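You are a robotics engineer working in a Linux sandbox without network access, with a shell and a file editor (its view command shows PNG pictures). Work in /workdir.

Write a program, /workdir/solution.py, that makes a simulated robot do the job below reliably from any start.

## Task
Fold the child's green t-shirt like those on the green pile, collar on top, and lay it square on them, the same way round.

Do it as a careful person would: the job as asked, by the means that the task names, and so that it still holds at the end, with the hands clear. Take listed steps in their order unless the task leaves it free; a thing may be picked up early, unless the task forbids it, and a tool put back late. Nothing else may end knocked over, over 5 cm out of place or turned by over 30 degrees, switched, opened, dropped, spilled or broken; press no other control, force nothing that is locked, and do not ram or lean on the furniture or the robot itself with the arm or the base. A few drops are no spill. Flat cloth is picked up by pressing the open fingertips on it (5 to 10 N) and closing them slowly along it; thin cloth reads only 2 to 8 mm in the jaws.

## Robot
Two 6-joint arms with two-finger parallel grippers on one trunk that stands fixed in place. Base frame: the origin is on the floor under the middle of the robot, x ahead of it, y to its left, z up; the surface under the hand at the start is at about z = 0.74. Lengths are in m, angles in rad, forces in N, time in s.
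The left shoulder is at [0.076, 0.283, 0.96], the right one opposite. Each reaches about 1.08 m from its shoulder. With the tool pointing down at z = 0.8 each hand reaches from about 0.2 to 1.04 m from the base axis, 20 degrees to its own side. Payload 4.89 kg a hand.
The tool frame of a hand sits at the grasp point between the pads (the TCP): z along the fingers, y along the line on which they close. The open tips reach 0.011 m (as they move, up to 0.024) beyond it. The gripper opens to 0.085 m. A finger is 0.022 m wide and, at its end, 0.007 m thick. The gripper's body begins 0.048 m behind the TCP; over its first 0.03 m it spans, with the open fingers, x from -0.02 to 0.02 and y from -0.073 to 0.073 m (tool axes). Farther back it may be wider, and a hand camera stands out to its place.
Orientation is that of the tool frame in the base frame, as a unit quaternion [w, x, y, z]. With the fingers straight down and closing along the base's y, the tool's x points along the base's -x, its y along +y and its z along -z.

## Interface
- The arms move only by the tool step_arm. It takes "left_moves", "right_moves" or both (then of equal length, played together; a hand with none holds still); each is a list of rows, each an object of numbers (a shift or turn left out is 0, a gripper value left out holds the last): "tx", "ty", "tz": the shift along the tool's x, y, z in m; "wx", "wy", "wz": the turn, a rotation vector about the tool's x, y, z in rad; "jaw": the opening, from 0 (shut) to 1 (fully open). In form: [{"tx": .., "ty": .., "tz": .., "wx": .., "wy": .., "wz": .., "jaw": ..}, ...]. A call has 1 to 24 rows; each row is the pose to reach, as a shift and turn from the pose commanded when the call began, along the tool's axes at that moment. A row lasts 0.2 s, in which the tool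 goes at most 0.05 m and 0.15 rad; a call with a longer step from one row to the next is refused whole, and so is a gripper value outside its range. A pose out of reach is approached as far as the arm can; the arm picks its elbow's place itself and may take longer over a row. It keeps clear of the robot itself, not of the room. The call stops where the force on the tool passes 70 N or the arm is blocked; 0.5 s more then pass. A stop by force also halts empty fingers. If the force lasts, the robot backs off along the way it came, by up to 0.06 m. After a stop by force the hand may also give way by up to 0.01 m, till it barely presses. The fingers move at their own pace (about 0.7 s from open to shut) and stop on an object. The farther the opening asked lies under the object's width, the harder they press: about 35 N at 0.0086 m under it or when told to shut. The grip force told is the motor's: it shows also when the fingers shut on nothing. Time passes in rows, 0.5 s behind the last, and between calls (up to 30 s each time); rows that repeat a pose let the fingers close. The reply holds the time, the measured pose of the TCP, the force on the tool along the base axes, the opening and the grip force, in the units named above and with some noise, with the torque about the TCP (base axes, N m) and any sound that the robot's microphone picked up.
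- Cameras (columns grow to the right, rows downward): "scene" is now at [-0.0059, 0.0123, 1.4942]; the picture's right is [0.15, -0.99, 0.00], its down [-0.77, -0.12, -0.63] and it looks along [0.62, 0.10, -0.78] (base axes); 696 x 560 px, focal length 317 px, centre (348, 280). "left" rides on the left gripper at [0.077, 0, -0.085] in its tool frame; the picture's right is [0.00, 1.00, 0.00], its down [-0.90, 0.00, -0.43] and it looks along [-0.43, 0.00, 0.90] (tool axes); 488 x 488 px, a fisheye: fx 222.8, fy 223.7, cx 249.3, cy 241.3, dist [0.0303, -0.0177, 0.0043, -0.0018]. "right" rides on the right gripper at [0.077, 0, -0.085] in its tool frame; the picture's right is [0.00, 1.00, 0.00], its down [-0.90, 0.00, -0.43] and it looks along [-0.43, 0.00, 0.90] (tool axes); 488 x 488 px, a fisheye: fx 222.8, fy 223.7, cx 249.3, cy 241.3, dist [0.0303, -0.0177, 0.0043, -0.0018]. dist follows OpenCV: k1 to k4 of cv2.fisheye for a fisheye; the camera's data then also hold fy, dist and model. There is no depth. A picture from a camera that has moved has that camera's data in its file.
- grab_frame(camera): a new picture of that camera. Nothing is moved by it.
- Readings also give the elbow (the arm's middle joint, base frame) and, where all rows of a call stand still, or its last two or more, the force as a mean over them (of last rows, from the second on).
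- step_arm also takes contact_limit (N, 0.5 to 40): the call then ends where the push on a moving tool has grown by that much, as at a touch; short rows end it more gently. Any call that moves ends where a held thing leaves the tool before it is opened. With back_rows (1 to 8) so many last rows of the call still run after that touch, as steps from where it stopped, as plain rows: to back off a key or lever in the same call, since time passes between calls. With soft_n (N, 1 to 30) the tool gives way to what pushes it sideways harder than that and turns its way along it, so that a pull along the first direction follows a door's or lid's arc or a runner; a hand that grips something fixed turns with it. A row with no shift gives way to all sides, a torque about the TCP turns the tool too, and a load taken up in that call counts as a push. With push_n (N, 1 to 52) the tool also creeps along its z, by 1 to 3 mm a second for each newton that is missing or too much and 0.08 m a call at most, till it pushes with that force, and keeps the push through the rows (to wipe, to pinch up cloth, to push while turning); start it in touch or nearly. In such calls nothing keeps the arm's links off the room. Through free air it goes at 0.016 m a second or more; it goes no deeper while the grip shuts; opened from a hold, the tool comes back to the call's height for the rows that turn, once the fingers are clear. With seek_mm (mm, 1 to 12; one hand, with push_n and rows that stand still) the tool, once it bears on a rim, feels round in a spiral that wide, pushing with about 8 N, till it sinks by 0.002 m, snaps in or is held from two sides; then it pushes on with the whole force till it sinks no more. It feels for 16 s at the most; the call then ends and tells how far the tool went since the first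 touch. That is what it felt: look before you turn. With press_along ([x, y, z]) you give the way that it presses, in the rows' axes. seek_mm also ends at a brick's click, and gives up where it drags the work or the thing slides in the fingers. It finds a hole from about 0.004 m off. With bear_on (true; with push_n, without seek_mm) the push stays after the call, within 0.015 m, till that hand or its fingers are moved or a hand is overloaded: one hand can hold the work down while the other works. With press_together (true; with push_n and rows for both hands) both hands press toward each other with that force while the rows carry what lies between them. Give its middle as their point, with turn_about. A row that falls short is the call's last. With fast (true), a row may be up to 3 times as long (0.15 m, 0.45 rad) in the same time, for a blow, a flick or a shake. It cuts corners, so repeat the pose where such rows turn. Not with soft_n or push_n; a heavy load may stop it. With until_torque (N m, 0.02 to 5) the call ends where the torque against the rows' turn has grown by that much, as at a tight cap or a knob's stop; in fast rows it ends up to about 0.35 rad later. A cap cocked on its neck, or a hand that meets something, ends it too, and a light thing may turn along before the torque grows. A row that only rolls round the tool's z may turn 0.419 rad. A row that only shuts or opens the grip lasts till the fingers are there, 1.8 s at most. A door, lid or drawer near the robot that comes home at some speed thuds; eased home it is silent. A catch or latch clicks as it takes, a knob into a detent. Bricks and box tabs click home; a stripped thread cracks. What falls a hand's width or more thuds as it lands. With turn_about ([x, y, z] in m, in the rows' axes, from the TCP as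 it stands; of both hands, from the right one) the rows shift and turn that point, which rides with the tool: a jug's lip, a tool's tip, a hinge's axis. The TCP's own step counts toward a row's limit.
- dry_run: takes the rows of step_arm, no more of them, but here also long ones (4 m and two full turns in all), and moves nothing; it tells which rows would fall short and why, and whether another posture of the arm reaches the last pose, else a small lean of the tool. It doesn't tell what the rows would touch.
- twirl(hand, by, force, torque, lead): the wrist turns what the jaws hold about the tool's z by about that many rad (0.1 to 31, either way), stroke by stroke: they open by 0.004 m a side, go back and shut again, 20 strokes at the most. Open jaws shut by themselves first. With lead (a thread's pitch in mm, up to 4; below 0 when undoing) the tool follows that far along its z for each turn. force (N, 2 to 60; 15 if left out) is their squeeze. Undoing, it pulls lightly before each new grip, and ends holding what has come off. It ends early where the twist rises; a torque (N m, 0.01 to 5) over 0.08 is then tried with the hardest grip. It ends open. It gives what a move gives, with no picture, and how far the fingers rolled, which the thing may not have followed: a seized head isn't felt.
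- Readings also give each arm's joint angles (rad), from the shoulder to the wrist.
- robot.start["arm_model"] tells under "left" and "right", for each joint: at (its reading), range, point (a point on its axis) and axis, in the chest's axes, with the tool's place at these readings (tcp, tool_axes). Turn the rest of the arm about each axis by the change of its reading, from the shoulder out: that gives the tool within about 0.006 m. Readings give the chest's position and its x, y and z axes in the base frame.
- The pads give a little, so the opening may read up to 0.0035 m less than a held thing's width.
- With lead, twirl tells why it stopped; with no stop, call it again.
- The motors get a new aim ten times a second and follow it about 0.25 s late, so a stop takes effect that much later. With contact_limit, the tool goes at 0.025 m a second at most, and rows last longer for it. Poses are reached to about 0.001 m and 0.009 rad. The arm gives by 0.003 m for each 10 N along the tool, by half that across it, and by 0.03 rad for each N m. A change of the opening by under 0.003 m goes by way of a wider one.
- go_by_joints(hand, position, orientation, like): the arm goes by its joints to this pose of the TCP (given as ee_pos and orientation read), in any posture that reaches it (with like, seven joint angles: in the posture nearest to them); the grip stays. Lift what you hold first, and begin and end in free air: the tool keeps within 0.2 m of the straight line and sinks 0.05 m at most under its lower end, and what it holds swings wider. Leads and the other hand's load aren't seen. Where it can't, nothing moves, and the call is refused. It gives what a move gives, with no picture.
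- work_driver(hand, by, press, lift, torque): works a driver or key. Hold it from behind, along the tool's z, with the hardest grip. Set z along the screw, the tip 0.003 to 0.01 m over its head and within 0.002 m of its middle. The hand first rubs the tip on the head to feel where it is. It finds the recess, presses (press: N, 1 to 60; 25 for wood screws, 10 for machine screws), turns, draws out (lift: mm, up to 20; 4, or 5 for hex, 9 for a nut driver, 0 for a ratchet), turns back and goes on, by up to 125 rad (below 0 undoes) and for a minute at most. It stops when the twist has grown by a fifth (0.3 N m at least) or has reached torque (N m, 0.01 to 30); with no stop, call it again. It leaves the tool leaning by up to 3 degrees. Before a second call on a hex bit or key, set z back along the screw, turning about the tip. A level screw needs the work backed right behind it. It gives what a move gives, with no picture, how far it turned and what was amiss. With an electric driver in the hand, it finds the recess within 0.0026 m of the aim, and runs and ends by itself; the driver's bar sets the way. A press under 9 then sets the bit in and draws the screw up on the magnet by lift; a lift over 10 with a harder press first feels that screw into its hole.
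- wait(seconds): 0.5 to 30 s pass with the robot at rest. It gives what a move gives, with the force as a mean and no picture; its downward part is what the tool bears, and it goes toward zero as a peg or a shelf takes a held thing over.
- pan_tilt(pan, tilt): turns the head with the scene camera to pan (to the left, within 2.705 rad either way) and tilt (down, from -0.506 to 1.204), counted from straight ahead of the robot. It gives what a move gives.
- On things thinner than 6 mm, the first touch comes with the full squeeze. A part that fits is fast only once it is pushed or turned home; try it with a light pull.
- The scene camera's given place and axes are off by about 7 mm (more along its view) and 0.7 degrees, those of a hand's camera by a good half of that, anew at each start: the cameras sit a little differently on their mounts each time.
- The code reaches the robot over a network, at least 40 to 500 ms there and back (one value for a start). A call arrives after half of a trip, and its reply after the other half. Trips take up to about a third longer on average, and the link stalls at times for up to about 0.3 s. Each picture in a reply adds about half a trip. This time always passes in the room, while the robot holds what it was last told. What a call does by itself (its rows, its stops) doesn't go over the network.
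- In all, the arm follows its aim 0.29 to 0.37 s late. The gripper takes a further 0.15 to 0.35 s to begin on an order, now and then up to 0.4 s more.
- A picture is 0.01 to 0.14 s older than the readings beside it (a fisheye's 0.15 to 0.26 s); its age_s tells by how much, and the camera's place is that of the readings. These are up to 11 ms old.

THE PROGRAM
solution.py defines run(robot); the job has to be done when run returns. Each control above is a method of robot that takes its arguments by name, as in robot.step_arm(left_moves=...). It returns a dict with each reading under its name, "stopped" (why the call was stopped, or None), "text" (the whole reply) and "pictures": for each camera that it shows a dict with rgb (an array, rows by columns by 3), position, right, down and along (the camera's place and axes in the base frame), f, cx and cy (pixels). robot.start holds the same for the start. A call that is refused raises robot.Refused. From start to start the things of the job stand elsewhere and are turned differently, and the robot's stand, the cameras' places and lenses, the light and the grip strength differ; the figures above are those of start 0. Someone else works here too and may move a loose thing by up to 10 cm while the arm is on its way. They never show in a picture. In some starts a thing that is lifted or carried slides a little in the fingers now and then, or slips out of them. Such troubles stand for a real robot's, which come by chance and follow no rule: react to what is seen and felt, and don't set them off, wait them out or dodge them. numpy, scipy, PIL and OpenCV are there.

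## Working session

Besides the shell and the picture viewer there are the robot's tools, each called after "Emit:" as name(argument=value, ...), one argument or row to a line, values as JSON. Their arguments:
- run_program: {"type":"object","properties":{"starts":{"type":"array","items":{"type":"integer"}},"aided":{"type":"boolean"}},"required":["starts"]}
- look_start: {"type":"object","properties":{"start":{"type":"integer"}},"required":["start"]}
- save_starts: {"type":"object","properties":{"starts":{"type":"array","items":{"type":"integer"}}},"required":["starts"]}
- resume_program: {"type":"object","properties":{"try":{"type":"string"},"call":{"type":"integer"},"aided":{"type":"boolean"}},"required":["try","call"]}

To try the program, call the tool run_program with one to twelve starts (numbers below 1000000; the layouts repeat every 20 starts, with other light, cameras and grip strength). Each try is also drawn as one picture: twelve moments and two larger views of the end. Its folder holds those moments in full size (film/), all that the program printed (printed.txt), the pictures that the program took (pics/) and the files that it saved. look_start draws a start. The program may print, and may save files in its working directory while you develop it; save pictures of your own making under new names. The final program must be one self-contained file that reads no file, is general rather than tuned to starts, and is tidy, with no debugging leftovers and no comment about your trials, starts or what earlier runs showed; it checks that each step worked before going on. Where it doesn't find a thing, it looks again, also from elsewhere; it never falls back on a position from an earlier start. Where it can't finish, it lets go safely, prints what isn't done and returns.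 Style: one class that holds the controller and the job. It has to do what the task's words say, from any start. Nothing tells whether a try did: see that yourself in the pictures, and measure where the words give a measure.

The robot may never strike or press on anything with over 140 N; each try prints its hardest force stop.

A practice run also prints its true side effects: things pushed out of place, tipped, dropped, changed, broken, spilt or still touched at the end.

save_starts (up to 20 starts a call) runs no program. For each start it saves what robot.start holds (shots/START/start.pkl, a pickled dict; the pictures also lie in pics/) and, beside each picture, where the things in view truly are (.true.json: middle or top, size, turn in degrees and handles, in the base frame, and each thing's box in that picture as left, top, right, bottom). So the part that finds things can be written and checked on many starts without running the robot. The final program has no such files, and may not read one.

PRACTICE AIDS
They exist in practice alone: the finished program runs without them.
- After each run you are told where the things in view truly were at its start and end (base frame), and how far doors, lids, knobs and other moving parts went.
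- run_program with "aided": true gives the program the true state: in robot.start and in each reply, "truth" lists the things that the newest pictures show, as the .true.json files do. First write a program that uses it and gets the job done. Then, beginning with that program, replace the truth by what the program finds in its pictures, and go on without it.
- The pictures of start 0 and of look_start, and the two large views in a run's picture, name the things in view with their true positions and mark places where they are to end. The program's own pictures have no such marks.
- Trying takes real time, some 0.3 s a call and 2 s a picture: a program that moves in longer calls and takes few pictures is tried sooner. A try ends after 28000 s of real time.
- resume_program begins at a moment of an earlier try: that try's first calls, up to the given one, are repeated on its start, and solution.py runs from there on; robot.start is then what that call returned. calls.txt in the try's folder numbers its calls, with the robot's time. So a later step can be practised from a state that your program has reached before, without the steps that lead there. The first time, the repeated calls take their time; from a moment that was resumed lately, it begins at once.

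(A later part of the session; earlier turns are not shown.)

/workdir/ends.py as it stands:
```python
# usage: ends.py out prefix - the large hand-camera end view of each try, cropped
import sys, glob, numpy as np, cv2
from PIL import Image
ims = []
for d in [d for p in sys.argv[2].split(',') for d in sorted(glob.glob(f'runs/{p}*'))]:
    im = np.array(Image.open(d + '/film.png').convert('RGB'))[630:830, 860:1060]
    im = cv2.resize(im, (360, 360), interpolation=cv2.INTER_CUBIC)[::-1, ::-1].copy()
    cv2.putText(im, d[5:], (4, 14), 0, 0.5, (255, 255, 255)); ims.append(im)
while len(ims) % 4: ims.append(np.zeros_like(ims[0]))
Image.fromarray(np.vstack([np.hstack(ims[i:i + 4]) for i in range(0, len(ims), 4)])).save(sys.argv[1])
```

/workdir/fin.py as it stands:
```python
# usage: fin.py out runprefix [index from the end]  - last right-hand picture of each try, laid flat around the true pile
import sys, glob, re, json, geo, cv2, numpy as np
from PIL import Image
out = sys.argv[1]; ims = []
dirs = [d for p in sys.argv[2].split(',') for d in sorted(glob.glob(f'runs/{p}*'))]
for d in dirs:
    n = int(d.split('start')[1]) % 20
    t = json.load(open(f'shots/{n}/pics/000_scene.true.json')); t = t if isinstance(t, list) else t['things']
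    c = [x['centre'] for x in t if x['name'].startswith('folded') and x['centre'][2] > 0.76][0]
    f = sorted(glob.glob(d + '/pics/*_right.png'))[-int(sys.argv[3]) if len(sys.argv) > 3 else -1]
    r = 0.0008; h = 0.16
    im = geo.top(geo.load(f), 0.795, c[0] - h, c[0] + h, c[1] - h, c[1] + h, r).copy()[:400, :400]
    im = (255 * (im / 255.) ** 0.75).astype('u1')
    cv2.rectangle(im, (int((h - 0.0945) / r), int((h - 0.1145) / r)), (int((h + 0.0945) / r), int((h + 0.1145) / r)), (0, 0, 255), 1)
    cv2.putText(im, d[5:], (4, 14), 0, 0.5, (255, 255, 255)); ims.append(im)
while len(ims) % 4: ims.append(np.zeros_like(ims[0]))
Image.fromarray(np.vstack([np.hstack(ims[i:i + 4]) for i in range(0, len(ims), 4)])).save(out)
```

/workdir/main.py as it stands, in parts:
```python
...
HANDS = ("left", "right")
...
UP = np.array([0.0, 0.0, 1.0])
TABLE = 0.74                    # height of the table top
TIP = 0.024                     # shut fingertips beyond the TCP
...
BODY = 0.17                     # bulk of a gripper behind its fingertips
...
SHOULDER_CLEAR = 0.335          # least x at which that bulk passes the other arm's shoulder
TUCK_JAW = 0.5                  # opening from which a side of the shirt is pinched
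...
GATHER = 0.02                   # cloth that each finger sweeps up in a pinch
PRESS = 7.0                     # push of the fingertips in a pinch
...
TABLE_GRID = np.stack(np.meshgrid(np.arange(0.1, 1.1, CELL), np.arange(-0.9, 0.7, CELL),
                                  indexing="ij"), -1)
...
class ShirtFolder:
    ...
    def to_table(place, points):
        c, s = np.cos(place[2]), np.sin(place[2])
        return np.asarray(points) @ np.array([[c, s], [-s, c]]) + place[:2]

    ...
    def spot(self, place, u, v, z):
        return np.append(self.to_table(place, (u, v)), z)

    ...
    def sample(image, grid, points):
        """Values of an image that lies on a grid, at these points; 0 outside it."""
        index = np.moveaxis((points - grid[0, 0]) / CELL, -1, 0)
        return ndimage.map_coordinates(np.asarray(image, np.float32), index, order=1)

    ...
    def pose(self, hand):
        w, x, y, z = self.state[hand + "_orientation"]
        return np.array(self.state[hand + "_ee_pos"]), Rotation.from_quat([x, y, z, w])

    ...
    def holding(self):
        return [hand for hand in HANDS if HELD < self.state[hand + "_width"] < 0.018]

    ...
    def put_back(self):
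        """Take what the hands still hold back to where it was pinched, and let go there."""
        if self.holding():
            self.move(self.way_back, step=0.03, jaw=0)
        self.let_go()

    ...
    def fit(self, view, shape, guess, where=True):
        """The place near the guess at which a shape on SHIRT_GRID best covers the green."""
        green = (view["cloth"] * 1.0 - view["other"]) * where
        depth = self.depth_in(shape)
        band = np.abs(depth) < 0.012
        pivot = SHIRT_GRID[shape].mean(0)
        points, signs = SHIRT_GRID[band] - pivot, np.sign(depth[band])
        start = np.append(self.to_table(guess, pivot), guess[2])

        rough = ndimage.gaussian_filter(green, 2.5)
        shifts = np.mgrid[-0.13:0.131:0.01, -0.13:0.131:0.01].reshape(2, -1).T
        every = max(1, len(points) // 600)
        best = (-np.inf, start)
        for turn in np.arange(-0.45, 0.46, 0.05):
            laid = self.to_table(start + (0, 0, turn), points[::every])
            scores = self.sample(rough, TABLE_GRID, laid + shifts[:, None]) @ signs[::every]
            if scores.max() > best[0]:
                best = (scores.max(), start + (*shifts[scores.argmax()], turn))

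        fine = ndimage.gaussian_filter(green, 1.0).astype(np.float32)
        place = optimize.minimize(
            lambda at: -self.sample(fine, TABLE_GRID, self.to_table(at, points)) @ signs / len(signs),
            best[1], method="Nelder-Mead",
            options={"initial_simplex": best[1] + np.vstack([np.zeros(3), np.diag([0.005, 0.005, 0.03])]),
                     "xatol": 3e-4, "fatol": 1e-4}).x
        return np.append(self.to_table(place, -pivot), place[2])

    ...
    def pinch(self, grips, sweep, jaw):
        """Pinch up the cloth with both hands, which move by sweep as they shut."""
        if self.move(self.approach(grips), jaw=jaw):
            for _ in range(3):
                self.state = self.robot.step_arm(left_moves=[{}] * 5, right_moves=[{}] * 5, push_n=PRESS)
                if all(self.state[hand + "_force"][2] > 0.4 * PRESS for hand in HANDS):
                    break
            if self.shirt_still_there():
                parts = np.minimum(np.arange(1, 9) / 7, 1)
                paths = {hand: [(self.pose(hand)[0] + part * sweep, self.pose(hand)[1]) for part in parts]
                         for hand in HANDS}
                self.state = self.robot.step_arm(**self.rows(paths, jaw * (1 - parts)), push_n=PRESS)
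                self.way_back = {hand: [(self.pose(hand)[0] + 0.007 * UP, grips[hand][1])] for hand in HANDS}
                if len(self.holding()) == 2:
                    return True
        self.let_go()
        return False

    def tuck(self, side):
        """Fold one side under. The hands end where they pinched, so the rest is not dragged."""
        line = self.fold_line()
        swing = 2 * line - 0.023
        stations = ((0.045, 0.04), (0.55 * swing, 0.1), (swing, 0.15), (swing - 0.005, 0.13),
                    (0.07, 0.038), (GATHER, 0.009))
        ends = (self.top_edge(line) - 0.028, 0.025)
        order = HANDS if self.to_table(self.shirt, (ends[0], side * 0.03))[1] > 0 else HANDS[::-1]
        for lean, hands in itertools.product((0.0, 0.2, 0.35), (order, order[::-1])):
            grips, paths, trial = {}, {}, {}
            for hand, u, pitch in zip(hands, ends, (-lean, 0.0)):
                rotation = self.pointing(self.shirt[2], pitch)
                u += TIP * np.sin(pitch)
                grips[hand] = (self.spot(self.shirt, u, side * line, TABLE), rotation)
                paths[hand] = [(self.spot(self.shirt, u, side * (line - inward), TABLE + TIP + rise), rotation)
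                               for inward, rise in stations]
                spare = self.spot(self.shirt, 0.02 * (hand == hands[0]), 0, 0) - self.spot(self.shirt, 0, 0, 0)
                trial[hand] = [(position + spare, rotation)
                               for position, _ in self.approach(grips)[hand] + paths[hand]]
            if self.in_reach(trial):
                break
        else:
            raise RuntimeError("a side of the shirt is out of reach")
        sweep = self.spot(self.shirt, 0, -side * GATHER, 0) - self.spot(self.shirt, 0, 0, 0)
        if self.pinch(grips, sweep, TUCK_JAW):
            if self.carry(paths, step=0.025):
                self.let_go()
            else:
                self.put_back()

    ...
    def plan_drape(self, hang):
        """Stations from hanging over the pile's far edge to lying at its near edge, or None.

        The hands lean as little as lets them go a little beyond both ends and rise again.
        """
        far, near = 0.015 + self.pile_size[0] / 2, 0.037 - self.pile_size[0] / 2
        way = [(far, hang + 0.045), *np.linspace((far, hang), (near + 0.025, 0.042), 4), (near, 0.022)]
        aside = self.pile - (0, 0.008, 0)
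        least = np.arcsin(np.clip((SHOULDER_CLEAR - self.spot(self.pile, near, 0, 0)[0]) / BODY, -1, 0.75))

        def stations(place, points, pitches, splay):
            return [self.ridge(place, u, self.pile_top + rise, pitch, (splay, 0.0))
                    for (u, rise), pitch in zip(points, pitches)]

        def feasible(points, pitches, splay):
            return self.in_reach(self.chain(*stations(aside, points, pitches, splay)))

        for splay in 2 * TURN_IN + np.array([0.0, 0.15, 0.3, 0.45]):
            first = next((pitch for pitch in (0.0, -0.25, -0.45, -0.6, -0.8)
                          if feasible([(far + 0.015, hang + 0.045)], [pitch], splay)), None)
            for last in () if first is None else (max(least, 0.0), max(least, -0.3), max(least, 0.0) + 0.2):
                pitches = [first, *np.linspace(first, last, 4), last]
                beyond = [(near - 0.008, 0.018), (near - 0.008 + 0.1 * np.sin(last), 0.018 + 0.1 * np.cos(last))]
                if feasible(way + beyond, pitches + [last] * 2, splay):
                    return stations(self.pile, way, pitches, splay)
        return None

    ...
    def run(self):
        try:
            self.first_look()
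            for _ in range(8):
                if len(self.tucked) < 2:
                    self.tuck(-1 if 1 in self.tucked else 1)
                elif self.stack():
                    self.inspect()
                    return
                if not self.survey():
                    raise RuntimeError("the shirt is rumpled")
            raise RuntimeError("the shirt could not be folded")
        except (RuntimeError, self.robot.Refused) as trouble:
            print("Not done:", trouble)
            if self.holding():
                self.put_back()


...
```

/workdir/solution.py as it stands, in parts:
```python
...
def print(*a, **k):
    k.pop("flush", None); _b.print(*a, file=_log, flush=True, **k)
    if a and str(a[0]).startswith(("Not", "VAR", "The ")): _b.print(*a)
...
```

```bash
cd /workdir; python - <<'E'
s=open('main.py').read()
def rep(a,b):
    global s
    assert s.count(a)==1,(s.count(a),a)
    s=s.replace(a,b)
rep('''        place = optimize.minimize(
            lambda at: -self.sample(fine, TABLE_GRID, self.to_table(at, points)) @ signs / len(signs),
            best[1], method="Nelder-Mead",
            options={"initial_simplex": best[1] + np.vstack([np.zeros(3), np.diag([0.005, 0.005, 0.03])]),
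                     "xatol": 3e-4, "fatol": 1e-4}).x
''','''        simplex = best[1] + np.vstack([np.zeros(3), np.diag([0.005, 0.005, 0.03])])
        place = optimize.minimize(
            lambda at: -self.sample(fine, TABLE_GRID, self.to_table(at, points)) @ signs / len(signs),
            best[1], method="Nelder-Mead",
            options={"initial_simplex": simplex, "xatol": 3e-4, "fatol": 1e-4}).x
''')
rep('''                self.state = self.robot.step_arm(left_moves=[{}] * 5, right_moves=[{}] * 5, push_n=PRESS)
''','''                self.state = self.robot.step_arm(left_moves=[{}] * 5, right_moves=[{}] * 5,
                                                 push_n=PRESS)
''')
rep('''                paths = {hand: [(self.pose(hand)[0] + part * sweep, self.pose(hand)[1]) for part in parts]
                         for hand in HANDS}
''','''                paths = {hand: [(self.pose(hand)[0] + part * sweep, self.pose(hand)[1])
                                for part in parts] for hand in HANDS}
''')
rep('''                self.way_back = {hand: [(self.pose(hand)[0] + 0.007 * UP, grips[hand][1])] for hand in HANDS}
''','''                self.way_back = {hand: [(self.pose(hand)[0] + 0.007 * UP, grips[hand][1])]
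                                 for hand in HANDS}
''')
rep('''        stations = ((0.045, 0.04), (0.55 * swing, 0.1), (swing, 0.15), (swing - 0.005, 0.13),
                    (0.07, 0.038), (GATHER, 0.009))
''','''        stations = [(side * (line - inward), TABLE + TIP + rise)
                    for inward, rise in ((0.045, 0.04), (0.55 * swing, 0.1), (swing, 0.15),
                                         (swing - 0.005, 0.13), (0.07, 0.038), (GATHER, 0.009))]
        heading = np.append(np.zeros(2), self.shirt[2])
''')
rep('''                paths[hand] = [(self.spot(self.shirt, u, side * (line - inward), TABLE + TIP + rise), rotation)
                               for inward, rise in stations]
                spare = self.spot(self.shirt, 0.02 * (hand == hands[0]), 0, 0) - self.spot(self.shirt, 0, 0, 0)
''','''                paths[hand] = [(self.spot(self.shirt, u, v, z), rotation) for v, z in stations]
                spare = self.spot(heading, 0.02 * (hand == hands[0]), 0, 0)
''')
rep('''        sweep = self.spot(self.shirt, 0, -side * GATHER, 0) - self.spot(self.shirt, 0, 0, 0)
        if self.pinch(grips, sweep, TUCK_JAW):
''','''        if self.pinch(grips, self.spot(heading, 0, -side * GATHER, 0), TUCK_JAW):
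''')
rep('''        way = [(far, hang + 0.045), *np.linspace((far, hang), (near + 0.025, 0.042), 4), (near, 0.022)]
''','''        way = [(far, hang + 0.045), *np.linspace((far, hang), (near + 0.025, 0.042), 4),
               (near, 0.022)]
''')
rep('''        least = np.arcsin(np.clip((SHOULDER_CLEAR - self.spot(self.pile, near, 0, 0)[0]) / BODY, -1, 0.75))
''','''        too_near = SHOULDER_CLEAR - self.spot(self.pile, near, 0, 0)[0]
        least = np.arcsin(np.clip(too_near / BODY, -1, 0.75))
''')
rep('''            for last in () if first is None else (max(least, 0.0), max(least, -0.3), max(least, 0.0) + 0.2):
                pitches = [first, *np.linspace(first, last, 4), last]
                beyond = [(near - 0.008, 0.018), (near - 0.008 + 0.1 * np.sin(last), 0.018 + 0.1 * np.cos(last))]
''','''            if first is None:
                continue
            for last in (max(least, 0.0), max(least, -0.3), max(least, 0.0) + 0.2):
                pitches = [first, *np.linspace(first, last, 4), last]
                beyond = [(near - 0.008 + back * np.sin(last), 0.018 + back * np.cos(last))
                          for back in (0.0, 0.1)]
''')
rep('''            print("Not done:", trouble)
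            if self.holding():
                self.put_back()
''','''            print(f"Not done: laying the shirt folded and square on the pile ({trouble}).")
            self.put_back()
''')
open('main.py','w').write(s)
E
awk '{ if (length($0) > 104) print FILENAME": "FNR": "length($0) }' main.py; sed -n '/# -.* job/,$p' main.py; cp main.py solution.py; python -c "import solution"
```

```text
main.py: 282: 105
    # --------------------------------------------------------------------- job

    def approach(self, grips):
        """The way down to the table at these points, with the hands so turned."""
        return {hand: [(point + height * UP, rotation) for height in (0.13, 0.03)]
                for hand, (point, rotation) in grips.items()}

    def pinch(self, grips, sweep, jaw):
        """Pinch up the cloth with both hands, which move by sweep as they shut."""
        if self.move(self.approach(grips), jaw=jaw):
            for _ in range(3):
                self.state = self.robot.step_arm(left_moves=[{}] * 5, right_moves=[{}] * 5,
                                                 push_n=PRESS)
                if all(self.state[hand + "_force"][2] > 0.4 * PRESS for hand in HANDS):
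                    break
            if self.shirt_still_there():
                parts = np.minimum(np.arange(1, 9) / 7, 1)
                paths = {hand: [(self.pose(hand)[0] + part * sweep, self.pose(hand)[1])
                                for part in parts] for hand in HANDS}
                self.state = self.robot.step_arm(**self.rows(paths, jaw * (1 - parts)), push_n=PRESS)
                self.way_back = {hand: [(self.pose(hand)[0] + 0.007 * UP, grips[hand][1])]
                                 for hand in HANDS}
                if len(self.holding()) == 2:
                    return True
        self.let_go()
        return False

    def tuck(self, side):
        """Fold one side under. The hands end where they pinched, so the rest is not dragged."""
        line = self.fold_line()
        swing = 2 * line - 0.023
        stations = [(side * (line - inward), TABLE + TIP + rise)
                    for inward, rise in ((0.045, 0.04), (0.55 * swing, 0.1), (swing, 0.15),
                                         (swing - 0.005, 0.13), (0.07, 0.038), (GATHER, 0.009))]
        heading = np.append(np.zeros(2), self.shirt[2])
        ends = (self.top_edge(line) - 0.028, 0.025)
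        order = HANDS if self.to_table(self.shirt, (ends[0], side * 0.03))[1] > 0 else HANDS[::-1]
        for lean, hands in itertools.product((0.0, 0.2, 0.35), (order, order[::-1])):
            grips, paths, trial = {}, {}, {}
            for hand, u, pitch in zip(hands, ends, (-lean, 0.0)):
                rotation = self.pointing(self.shirt[2], pitch)
                u += TIP * np.sin(pitch)
                grips[hand] = (self.spot(self.shirt, u, side * line, TABLE), rotation)
                paths[hand] = [(self.spot(self.shirt, u, v, z), rotation) for v, z in stations]
                spare = self.spot(heading, 0.02 * (hand == hands[0]), 0, 0)
                trial[hand] = [(position + spare, rotation)
                               for position, _ in self.approach(grips)[hand] + paths[hand]]
            if self.in_reach(trial):
                break
        else:
            raise RuntimeError("a side of the shirt is out of reach")
        if self.pinch(grips, self.spot(heading, 0, -side * GATHER, 0), TUCK_JAW):
            if self.carry(paths, step=0.025):
                self.let_go()
            else:
                self.put_back()

    def ridge(self, place, u, height, pitch=0.0, splays=(2 * TURN_IN, 0.0)):
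        """Poses of both hands on a fold across the shirt, with the fingertips at u and height."""
        poses, v = {}, max(self.fold_line() - ROLL - GRIP_INSET, APART / 2)
        for hand, splay in zip(HANDS, splays):
            rotation = self.pointing(place[2], pitch, splay, -SIGN[hand] * np.pi / 2)
            tip = self.spot(place, u, SIGN[hand] * v, height)
            poses[hand] = (tip - TIP * rotation.apply(UP), rotation)
        return poses

    @staticmethod
    def chain(*stations):
        return {hand: [station[hand] for station in stations] for hand in HANDS}

    def plan_drape(self, hang):
        """Stations from hanging over the pile's far edge to lying at its near edge, or None.

        The hands lean as little as lets them go a little beyond both ends and rise again.
        """
        far, near = 0.015 + self.pile_size[0] / 2, 0.037 - self.pile_size[0] / 2
        way = [(far, hang + 0.045), *np.linspace((far, hang), (near + 0.025, 0.042), 4),
               (near, 0.022)]
        aside = self.pile - (0, 0.008, 0)
        too_near = SHOULDER_CLEAR - self.spot(self.pile, near, 0, 0)[0]
        least = np.arcsin(np.clip(too_near / BODY, -1, 0.75))

        def stations(place, points, pitches, splay):
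            return [self.ridge(place, u, self.pile_top + rise, pitch, (splay, 0.0))
                    for (u, rise), pitch in zip(points, pitches)]

        def feasible(points, pitches, splay):
            return self.in_reach(self.chain(*stations(aside, points, pitches, splay)))

        for splay in 2 * TURN_IN + np.array([0.0, 0.15, 0.3, 0.45]):
            first = next((pitch for pitch in (0.0, -0.25, -0.45, -0.6, -0.8)
                          if feasible([(far + 0.015, hang + 0.045)], [pitch], splay)), None)
            if first is None:
                continue
            for last in (max(least, 0.0), max(least, -0.3), max(least, 0.0) + 0.2):
                pitches = [first, *np.linspace(first, last, 4), last]
                beyond = [(near - 0.008 + back * np.sin(last), 0.018 + back * np.cos(last))
                          for back in (0.0, 0.1)]
                if feasible(way + beyond, pitches + [last] * 2, splay):
                    return stations(self.pile, way, pitches, splay)
        return None

    def pile_moved(self):
        """Look past the hanging shirt at the pile, and take its new place if it has one."""
        view = self.top_view(self.picture("right"), self.pile_top)
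        hands = self.to_place(self.pile, self.pose("right")[0][:2])[0]
        before = self.to_place(self.pile, TABLE_GRID)[..., 0] < hands - 0.06
        place = self.fit(view, self.pile_shape, self.pile, before)
        if np.linalg.norm(place[:2] - self.pile[:2]) < 0.018 and abs(place[2] - self.pile[2]) < 0.08:
            return False
        self.pile = place
        return True

    def drape(self, hang):
        """Carry the hanging shirt to the pile and lay it from the far edge to the near one."""
        for _ in range(3):
            stations = self.plan_drape(hang)
            if stations is None:
                raise RuntimeError("the pile is out of reach")
            if not self.carry(self.chain(stations[0])):
                return False
            if not self.pile_moved():
                break
        if not self.carry(self.chain(*stations[1:-1]), step=0.02):
            return False
        self.move(self.chain(stations[-1]), step=0.02, jaw=0, contact_limit=3)
        return True

    def stack(self):
        """Lift the narrow shirt across its middle and lay it on the pile, lower half beneath."""
        line = SHIRT_GRID[..., 0][self.outline].max() - self.pile_size[0] + BEND
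        hang = line - 0.016
        grips = self.ridge(self.shirt, line, TABLE - TIP, splays=(TURN_IN, TURN_IN))
        if not self.pinch(grips, np.zeros(3), STACK_JAW):
            return False
        lifted = self.chain(self.ridge(self.shirt, line, self.pile_top + hang + 0.045))
        if self.carry(lifted):
            self.way_back = {hand: lifted[hand] + self.way_back[hand] for hand in HANDS}
            if self.drape(hang):
                self.let_go()
                return True
        self.put_back()
        return False

    def inspect(self):
        """The pile has to look as before, only higher."""
        place, size, top = self.pile, self.pile_size, self.pile_top
        for _ in range(2):
            _, pictures = self.look_at_both(self.shirt_centre(), place[:2])
            if self.measure_pile(pictures, place[:2]):
                break
        else:
            raise RuntimeError("the shirt cannot be made out on the pile")
        if self.pile_top < top + 0.005:
            raise RuntimeError("the shirt does not lie on the pile")
        if np.any(np.abs(self.pile_size - size) > 0.05):
            raise RuntimeError("the shirt is not folded to the size of the others")
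        if np.linalg.norm(self.pile[:2] - place[:2]) > 0.03 or np.cos(self.pile[2] - place[2]) < 0.98:
            raise RuntimeError("the shirt does not lie square on the pile")

    def run(self):
        try:
            self.first_look()
            for _ in range(8):
                if len(self.tucked) < 2:
                    self.tuck(-1 if 1 in self.tucked else 1)
                elif self.stack():
                    self.inspect()
                    return
                if not self.survey():
                    raise RuntimeError("the shirt is rumpled")
            raise RuntimeError("the shirt could not be folded")
        except (RuntimeError, self.robot.Refused) as trouble:
            print(f"Not done: laying the shirt folded and square on the pile ({trouble}).")
            self.put_back()


def run(robot):
    ShirtFolder(robot).run()
```

Emit:
run_program(
  starts=[252,253,254,255,256,257,258,259,260,262,266,270],
)

```text
start 252: the program ran to its end; ended at 122 s after 71 calls; force stops 0; side effects: none; picture: runs/025_start252/film.png
truly, at the start (base frame, m): green t-shirt middle [0.458, 0.01, 0.742], its own corners (two of the hem, then the upper outer ends) [[0.219, 0.166, 0.742], [0.235, -0.167, 0.742], [0.585, -0.236, 0.743], [0.561, 0.268, 0.743]], the middle of its top edge [0.661, 0.02, 0.742], 100% lying open; folded green t-shirt middle [0.35, -0.45, 0.771], turned -89.0 degrees; folded green t-shirt middle [0.36, -0.446, 0.75], turned -91.0 degrees; short divider middle [0.47, 0.548, 0.761], turned 0.0 degrees
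truly, at the end (base frame, m): green t-shirt middle [0.357, -0.449, 0.798], its own corners (two of the hem, then the upper outer ends) [[0.467, -0.401, 0.791], [0.46, -0.476, 0.788], [0.4, -0.414, 0.802], [0.403, -0.472, 0.807]], the middle of its top edge [0.447, -0.44, 0.806], 25% lying open; folded green t-shirt middle [0.35, -0.45, 0.771], turned -89.0 degrees; folded green t-shirt middle [0.36, -0.446, 0.75], turned -91.0 degrees

start 253: the program ran to its end; ended at 126 s after 71 calls; force stops 0; side effects: none; picture: runs/025_start253/film.png
truly, at the start (base frame, m): green t-shirt middle [0.515, -0.014, 0.742], its own corners (two of the hem, then the upper outer ends) [[0.3, 0.174, 0.742], [0.269, -0.158, 0.742], [0.606, -0.276, 0.743], [0.653, 0.227, 0.743]], the middle of its top edge [0.717, -0.033, 0.742], 100% lying open; folded green t-shirt middle [0.4, -0.45, 0.771], turned -89.0 degrees; folded green t-shirt middle [0.41, -0.446, 0.75], turned -91.0 degrees
truly, at the end (base frame, m): green t-shirt middle [0.394, -0.448, 0.8], its own corners (two of the hem, then the upper outer ends) [[0.498, -0.426, 0.79], [0.49, -0.475, 0.79], [0.422, -0.413, 0.804], [0.427, -0.47, 0.789]], the middle of its top edge [0.492, -0.442, 0.796], 23% lying open; folded green t-shirt middle [0.4, -0.45, 0.771], turned -89.0 degrees; folded green t-shirt middle [0.41, -0.446, 0.75], turned -91.0 degrees

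start 254: the program ran to its end; ended at 110 s after 71 calls; force stops 0; side effects: none; picture: runs/025_start254/film.png
truly, at the start (base frame, m): green t-shirt middle [0.599, 0.085, 0.742], its own corners (two of the hem, then the upper outer ends) [[0.362, 0.244, 0.742], [0.373, -0.088, 0.742], [0.722, -0.163, 0.743], [0.706, 0.341, 0.743]], the middle of its top edge [0.802, 0.092, 0.742], 100% lying open; folded green t-shirt middle [0.5, -0.35, 0.771], turned -89.0 degrees; folded green t-shirt middle [0.51, -0.346, 0.75], turned -91.0 degrees; short divider middle [0.62, 0.648, 0.761], turned 0.0 degrees; divider holder middle [0.62, 0.67, 0.747], turned 0.0 degrees; long divider middle [0.62, 0.695, 0.761], turned 0.0 degrees
truly, at the end (base frame, m): green t-shirt middle [0.502, -0.345, 0.796], its own corners (two of the hem, then the upper outer ends) [[0.596, -0.316, 0.783], [0.628, -0.381, 0.786], [0.534, -0.298, 0.806], [0.543, -0.392, 0.793]], the middle of its top edge [0.595, -0.341, 0.809], 25% lying open; folded green t-shirt middle [0.5, -0.35, 0.771], turned -89.0 degrees; folded green t-shirt middle [0.51, -0.346, 0.75], turned -91.0 degrees

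start 255: the program ran to its end; ended at 119 s after 71 calls; force stops 0; side effects: none; picture: runs/025_start255/film.png
truly, at the start (base frame, m): green t-shirt middle [0.531, 0.01, 0.742], its own corners (two of the hem, then the upper outer ends) [[0.298, 0.175, 0.742], [0.301, -0.158, 0.742], [0.648, -0.241, 0.743], [0.644, 0.263, 0.743]], the middle of its top edge [0.734, 0.011, 0.742], 100% lying open; folded green t-shirt middle [0.35, -0.4, 0.771], turned -89.0 degrees; folded green t-shirt middle [0.36, -0.396, 0.75], turned -91.0 degrees
truly, at the end (base frame, m): green t-shirt middle [0.352, -0.395, 0.8], its own corners (two of the hem, then the upper outer ends) [[0.455, -0.378, 0.783], [0.47, -0.439, 0.783], [0.368, -0.373, 0.795], [0.391, -0.448, 0.806]], the middle of its top edge [0.44, -0.389, 0.805], 22% lying open; folded green t-shirt middle [0.35, -0.4, 0.771], turned -89.0 degrees; folded green t-shirt middle [0.36, -0.396, 0.75], turned -91.0 degrees

start 256: the program ran to its end; ended at 116 s after 71 calls; force stops 0; side effects: none; picture: runs/025_start256/film.png
truly, at the start (base frame, m): green t-shirt middle [0.511, 0.04, 0.742], its own corners (two of the hem, then the upper outer ends) [[0.263, 0.181, 0.742], [0.299, -0.15, 0.742], [0.652, -0.199, 0.743], [0.598, 0.303, 0.743]], the middle of its top edge [0.713, 0.061, 0.742], 100% lying open; folded green t-shirt middle [0.4, -0.4, 0.771], turned -89.0 degrees; folded green t-shirt middle [0.41, -0.396, 0.75], turned -91.0 degrees; short divider middle [0.52, 0.598, 0.761], turned 0.0 degrees
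truly, at the end (base frame, m): green t-shirt middle [0.402, -0.396, 0.798], its own corners (two of the hem, then the upper outer ends) [[0.507, -0.359, 0.786], [0.508, -0.421, 0.792], [0.431, -0.345, 0.799], [0.455, -0.406, 0.789]], the middle of its top edge [0.5, -0.403, 0.802], 24% lying open; folded green t-shirt middle [0.4, -0.4, 0.771], turned -89.0 degrees; folded green t-shirt middle [0.41, -0.396, 0.75], turned -91.0 degrees

start 257: the program ran to its end; ended at 105 s after 75 calls; force stops 0; side effects: none; picture: runs/025_start257/film.png
truly, at the start (base frame, m): green t-shirt middle [0.641, 0.063, 0.742], its own corners (two of the hem, then the upper outer ends) [[0.447, 0.271, 0.742], [0.381, -0.055, 0.742], [0.704, -0.207, 0.743], [0.803, 0.288, 0.743]], the middle of its top edge [0.84, 0.023, 0.742], 100% lying open; folded green t-shirt middle [0.5, -0.4, 0.771], turned -89.0 degrees; folded green t-shirt middle [0.51, -0.396, 0.75], turned -91.0 degrees; short divider middle [0.62, 0.598, 0.761], turned 0.0 degrees
truly, at the end (base frame, m): green t-shirt middle [0.497, -0.398, 0.797], its own corners (two of the hem, then the upper outer ends) [[0.601, -0.375, 0.787], [0.609, -0.408, 0.79], [0.524, -0.383, 0.803], [0.533, -0.416, 0.79]], the middle of its top edge [0.596, -0.395, 0.801], 23% lying open; folded green t-shirt middle [0.5, -0.4, 0.771], turned -89.0 degrees; folded green t-shirt middle [0.51, -0.396, 0.75], turned -91.0 degrees

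start 258: the program ran to its end; ended at 113 s after 72 calls; force stops 0; side effects: none; picture: runs/025_start258/film.png
truly, at the start (base frame, m): green t-shirt middle [0.5, -0.074, 0.742], its own corners (two of the hem, then the upper outer ends) [[0.271, 0.097, 0.742], [0.266, -0.236, 0.742], [0.61, -0.328, 0.743], [0.619, 0.176, 0.743]], the middle of its top edge [0.703, -0.077, 0.742], 100% lying open; folded green t-shirt middle [0.4, -0.5, 0.771], turned -89.0 degrees; folded green t-shirt middle [0.41, -0.495, 0.75], turned -91.0 degrees
truly, at the end (base frame, m): green t-shirt middle [0.399, -0.498, 0.795], its own corners (two of the hem, then the upper outer ends) [[0.507, -0.475, 0.793], [0.522, -0.531, 0.788], [0.415, -0.453, 0.794], [0.436, -0.537, 0.793]], the middle of its top edge [0.498, -0.493, 0.808], 25% lying open; folded green t-shirt middle [0.4, -0.5, 0.771], turned -89.0 degrees; folded green t-shirt middle [0.41, -0.495, 0.75], turned -91.0 degrees

start 259: the program ran to its end; ended at 125 s after 71 calls; force stops 0; side effects: none; picture: runs/025_start259/film.png
truly, at the start (base frame, m): green t-shirt middle [0.509, 0.007, 0.742], its own corners (two of the hem, then the upper outer ends) [[0.277, 0.172, 0.742], [0.279, -0.161, 0.742], [0.625, -0.245, 0.743], [0.623, 0.26, 0.743]], the middle of its top edge [0.712, 0.008, 0.742], 100% lying open; folded green t-shirt middle [0.35, -0.4, 0.771], turned -89.0 degrees; folded green t-shirt middle [0.36, -0.396, 0.75], turned -91.0 degrees; short divider middle [0.47, 0.598, 0.761], turned 0.0 degrees
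truly, at the end (base frame, m): green t-shirt middle [0.348, -0.396, 0.798], its own corners (two of the hem, then the upper outer ends) [[0.45, -0.376, 0.789], [0.444, -0.414, 0.81], [0.373, -0.358, 0.806], [0.392, -0.404, 0.791]], the middle of its top edge [0.443, -0.393, 0.812], 23% lying open; folded green t-shirt middle [0.35, -0.4, 0.771], turned -89.0 degrees; folded green t-shirt middle [0.36, -0.396, 0.75], turned -91.0 degrees

start 260: the program ran to its end; ended at 109 s after 71 calls; force stops 0; side effects: none; picture: runs/025_start260/film.png
truly, at the start (base frame, m): green t-shirt middle [0.639, 0.088, 0.742], its own corners (two of the hem, then the upper outer ends) [[0.382, 0.212, 0.742], [0.44, -0.116, 0.742], [0.795, -0.141, 0.743], [0.708, 0.356, 0.743]], the middle of its top edge [0.839, 0.123, 0.742], 100% lying open; folded green t-shirt middle [0.5, -0.35, 0.771], turned -89.0 degrees; folded green t-shirt middle [0.51, -0.346, 0.75], turned -91.0 degrees; short divider middle [0.62, 0.648, 0.761], turned 0.0 degrees; divider holder middle [0.62, 0.67, 0.747], turned 0.0 degrees
truly, at the end (base frame, m): green t-shirt middle [0.505, -0.35, 0.798], its own corners (two of the hem, then the upper outer ends) [[0.618, -0.307, 0.789], [0.618, -0.383, 0.787], [0.532, -0.309, 0.794], [0.547, -0.381, 0.794]], the middle of its top edge [0.598, -0.339, 0.799], 24% lying open; folded green t-shirt middle [0.5, -0.35, 0.771], turned -89.0 degrees; folded green t-shirt middle [0.51, -0.346, 0.75], turned -91.0 degrees

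start 262: the program ran to its end; ended at 134 s after 72 calls; force stops 0; side effects: none; picture: runs/025_start262/film.png
truly, at the start (base frame, m): green t-shirt middle [0.554, -0.041, 0.742], its own corners (two of the hem, then the upper outer ends) [[0.317, 0.118, 0.742], [0.329, -0.215, 0.742], [0.678, -0.289, 0.743], [0.66, 0.215, 0.743]], the middle of its top edge [0.757, -0.034, 0.742], 100% lying open; folded green t-shirt middle [0.4, -0.5, 0.771], turned -89.0 degrees; folded green t-shirt middle [0.41, -0.496, 0.75], turned -91.0 degrees
truly, at the end (base frame, m): green t-shirt middle [0.406, -0.499, 0.797], its own corners (two of the hem, then the upper outer ends) [[0.519, -0.465, 0.786], [0.513, -0.511, 0.792], [0.443, -0.458, 0.8], [0.449, -0.513, 0.793]], the middle of its top edge [0.503, -0.5, 0.808], 25% lying open; folded green t-shirt middle [0.4, -0.5, 0.771], turned -89.0 degrees; folded green t-shirt middle [0.41, -0.496, 0.75], turned -91.0 degrees

start 266: the program ran to its end; ended at 123 s after 71 calls; force stops 0; side effects: none; picture: runs/025_start266/film.png
truly, at the start (base frame, m): green t-shirt middle [0.508, 0.069, 0.742], its own corners (two of the hem, then the upper outer ends) [[0.255, 0.199, 0.742], [0.305, -0.131, 0.742], [0.651, -0.163, 0.741], [0.585, 0.335, 0.742]], the middle of its top edge [0.709, 0.097, 0.742], 100% lying open; folded green t-shirt middle [0.4, -0.4, 0.771], turned -89.0 degrees; folded green t-shirt middle [0.41, -0.395, 0.75], turned -91.0 degrees
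truly, at the end (base frame, m): green t-shirt middle [0.404, -0.394, 0.796], its own corners (two of the hem, then the upper outer ends) [[0.509, -0.35, 0.786], [0.527, -0.436, 0.791], [0.426, -0.365, 0.794], [0.447, -0.441, 0.791]], the middle of its top edge [0.498, -0.389, 0.804], 25% lying open; folded green t-shirt middle [0.4, -0.4, 0.771], turned -89.0 degrees; folded green t-shirt middle [0.41, -0.395, 0.75], turned -91.0 degrees

start 270: the program ran to its end; ended at 114 s after 71 calls; force stops 0; side effects: none; picture: runs/025_start270/film.png
truly, at the start (base frame, m): green t-shirt middle [0.642, 0.077, 0.742], its own corners (two of the hem, then the upper outer ends) [[0.385, 0.2, 0.742], [0.444, -0.128, 0.742], [0.8, -0.151, 0.743], [0.71, 0.346, 0.743]], the middle of its top edge [0.842, 0.113, 0.742], 100% lying open; folded green t-shirt middle [0.5, -0.35, 0.771], turned -89.0 degrees; folded green t-shirt middle [0.51, -0.346, 0.75], turned -91.0 degrees
truly, at the end (base frame, m): green t-shirt middle [0.5, -0.349, 0.799], its own corners (two of the hem, then the upper outer ends) [[0.606, -0.305, 0.783], [0.607, -0.377, 0.79], [0.542, -0.313, 0.809], [0.538, -0.369, 0.792]], the middle of its top edge [0.591, -0.347, 0.802], 23% lying open; folded green t-shirt middle [0.5, -0.35, 0.771], turned -89.0 degrees; folded green t-shirt middle [0.51, -0.346, 0.75], turned -91.0 degrees
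```

```bash
cd /workdir; python fin.py pics/f025.png 025; python met.py 025; wc -c runs/025*/printed.txt; python ends.py pics/e025.png 025
```

```text
025_start252 size 0.224 x 0.200 ratio 1.04 1.10 area 1.07 off +0.010 +0.001 yaw +1
025_start253 size 0.212 x 0.186 ratio 0.98 1.02 area 0.98 off +0.004 +0.002 yaw -2
025_start254 size 0.228 x 0.196 ratio 1.07 1.08 area 1.06 off +0.013 +0.005 yaw +0
025_start255 size 0.224 x 0.184 ratio 1.04 1.01 area 1.00 off +0.010 +0.005 yaw +2
025_start256 size 0.222 x 0.198 ratio 1.03 1.09 area 1.05 off +0.009 +0.004 yaw -2
025_start257 size 0.222 x 0.184 ratio 1.03 1.01 area 1.00 off +0.009 +0.003 yaw +1
025_start258 size 0.230 x 0.190 ratio 1.05 1.02 area 1.05 off +0.011 +0.002 yaw +4
025_start259 size 0.216 x 0.182 ratio 1.01 1.00 area 0.98 off +0.007 +0.004 yaw -2
025_start260 size 0.220 x 0.192 ratio 1.05 1.09 area 1.05 off +0.009 +0.006 yaw +3
025_start262 size 0.226 x 0.198 ratio 1.06 1.08 area 1.07 off +0.012 -0.001 yaw +1
025_start266 size 0.230 x 0.200 ratio 1.06 1.10 area 1.06 off +0.013 +0.011 yaw +1
025_start270 size 0.216 x 0.192 ratio 1.01 1.07 area 1.01 off +0.007 +0.002 yaw +1
0 runs/025_start252/printed.txt
0 runs/025_start253/printed.txt
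0 runs/025_start254/printed.txt
0 runs/025_start255/printed.txt
0 runs/025_start256/printed.txt
0 runs/025_start257/printed.txt
0 runs/025_start258/printed.txt
0 runs/025_start259/printed.txt
0 runs/025_start260/printed.txt
0 runs/025_start262/printed.txt
0 runs/025_start266/printed.txt
0 runs/025_start270/printed.txt
0 total
```

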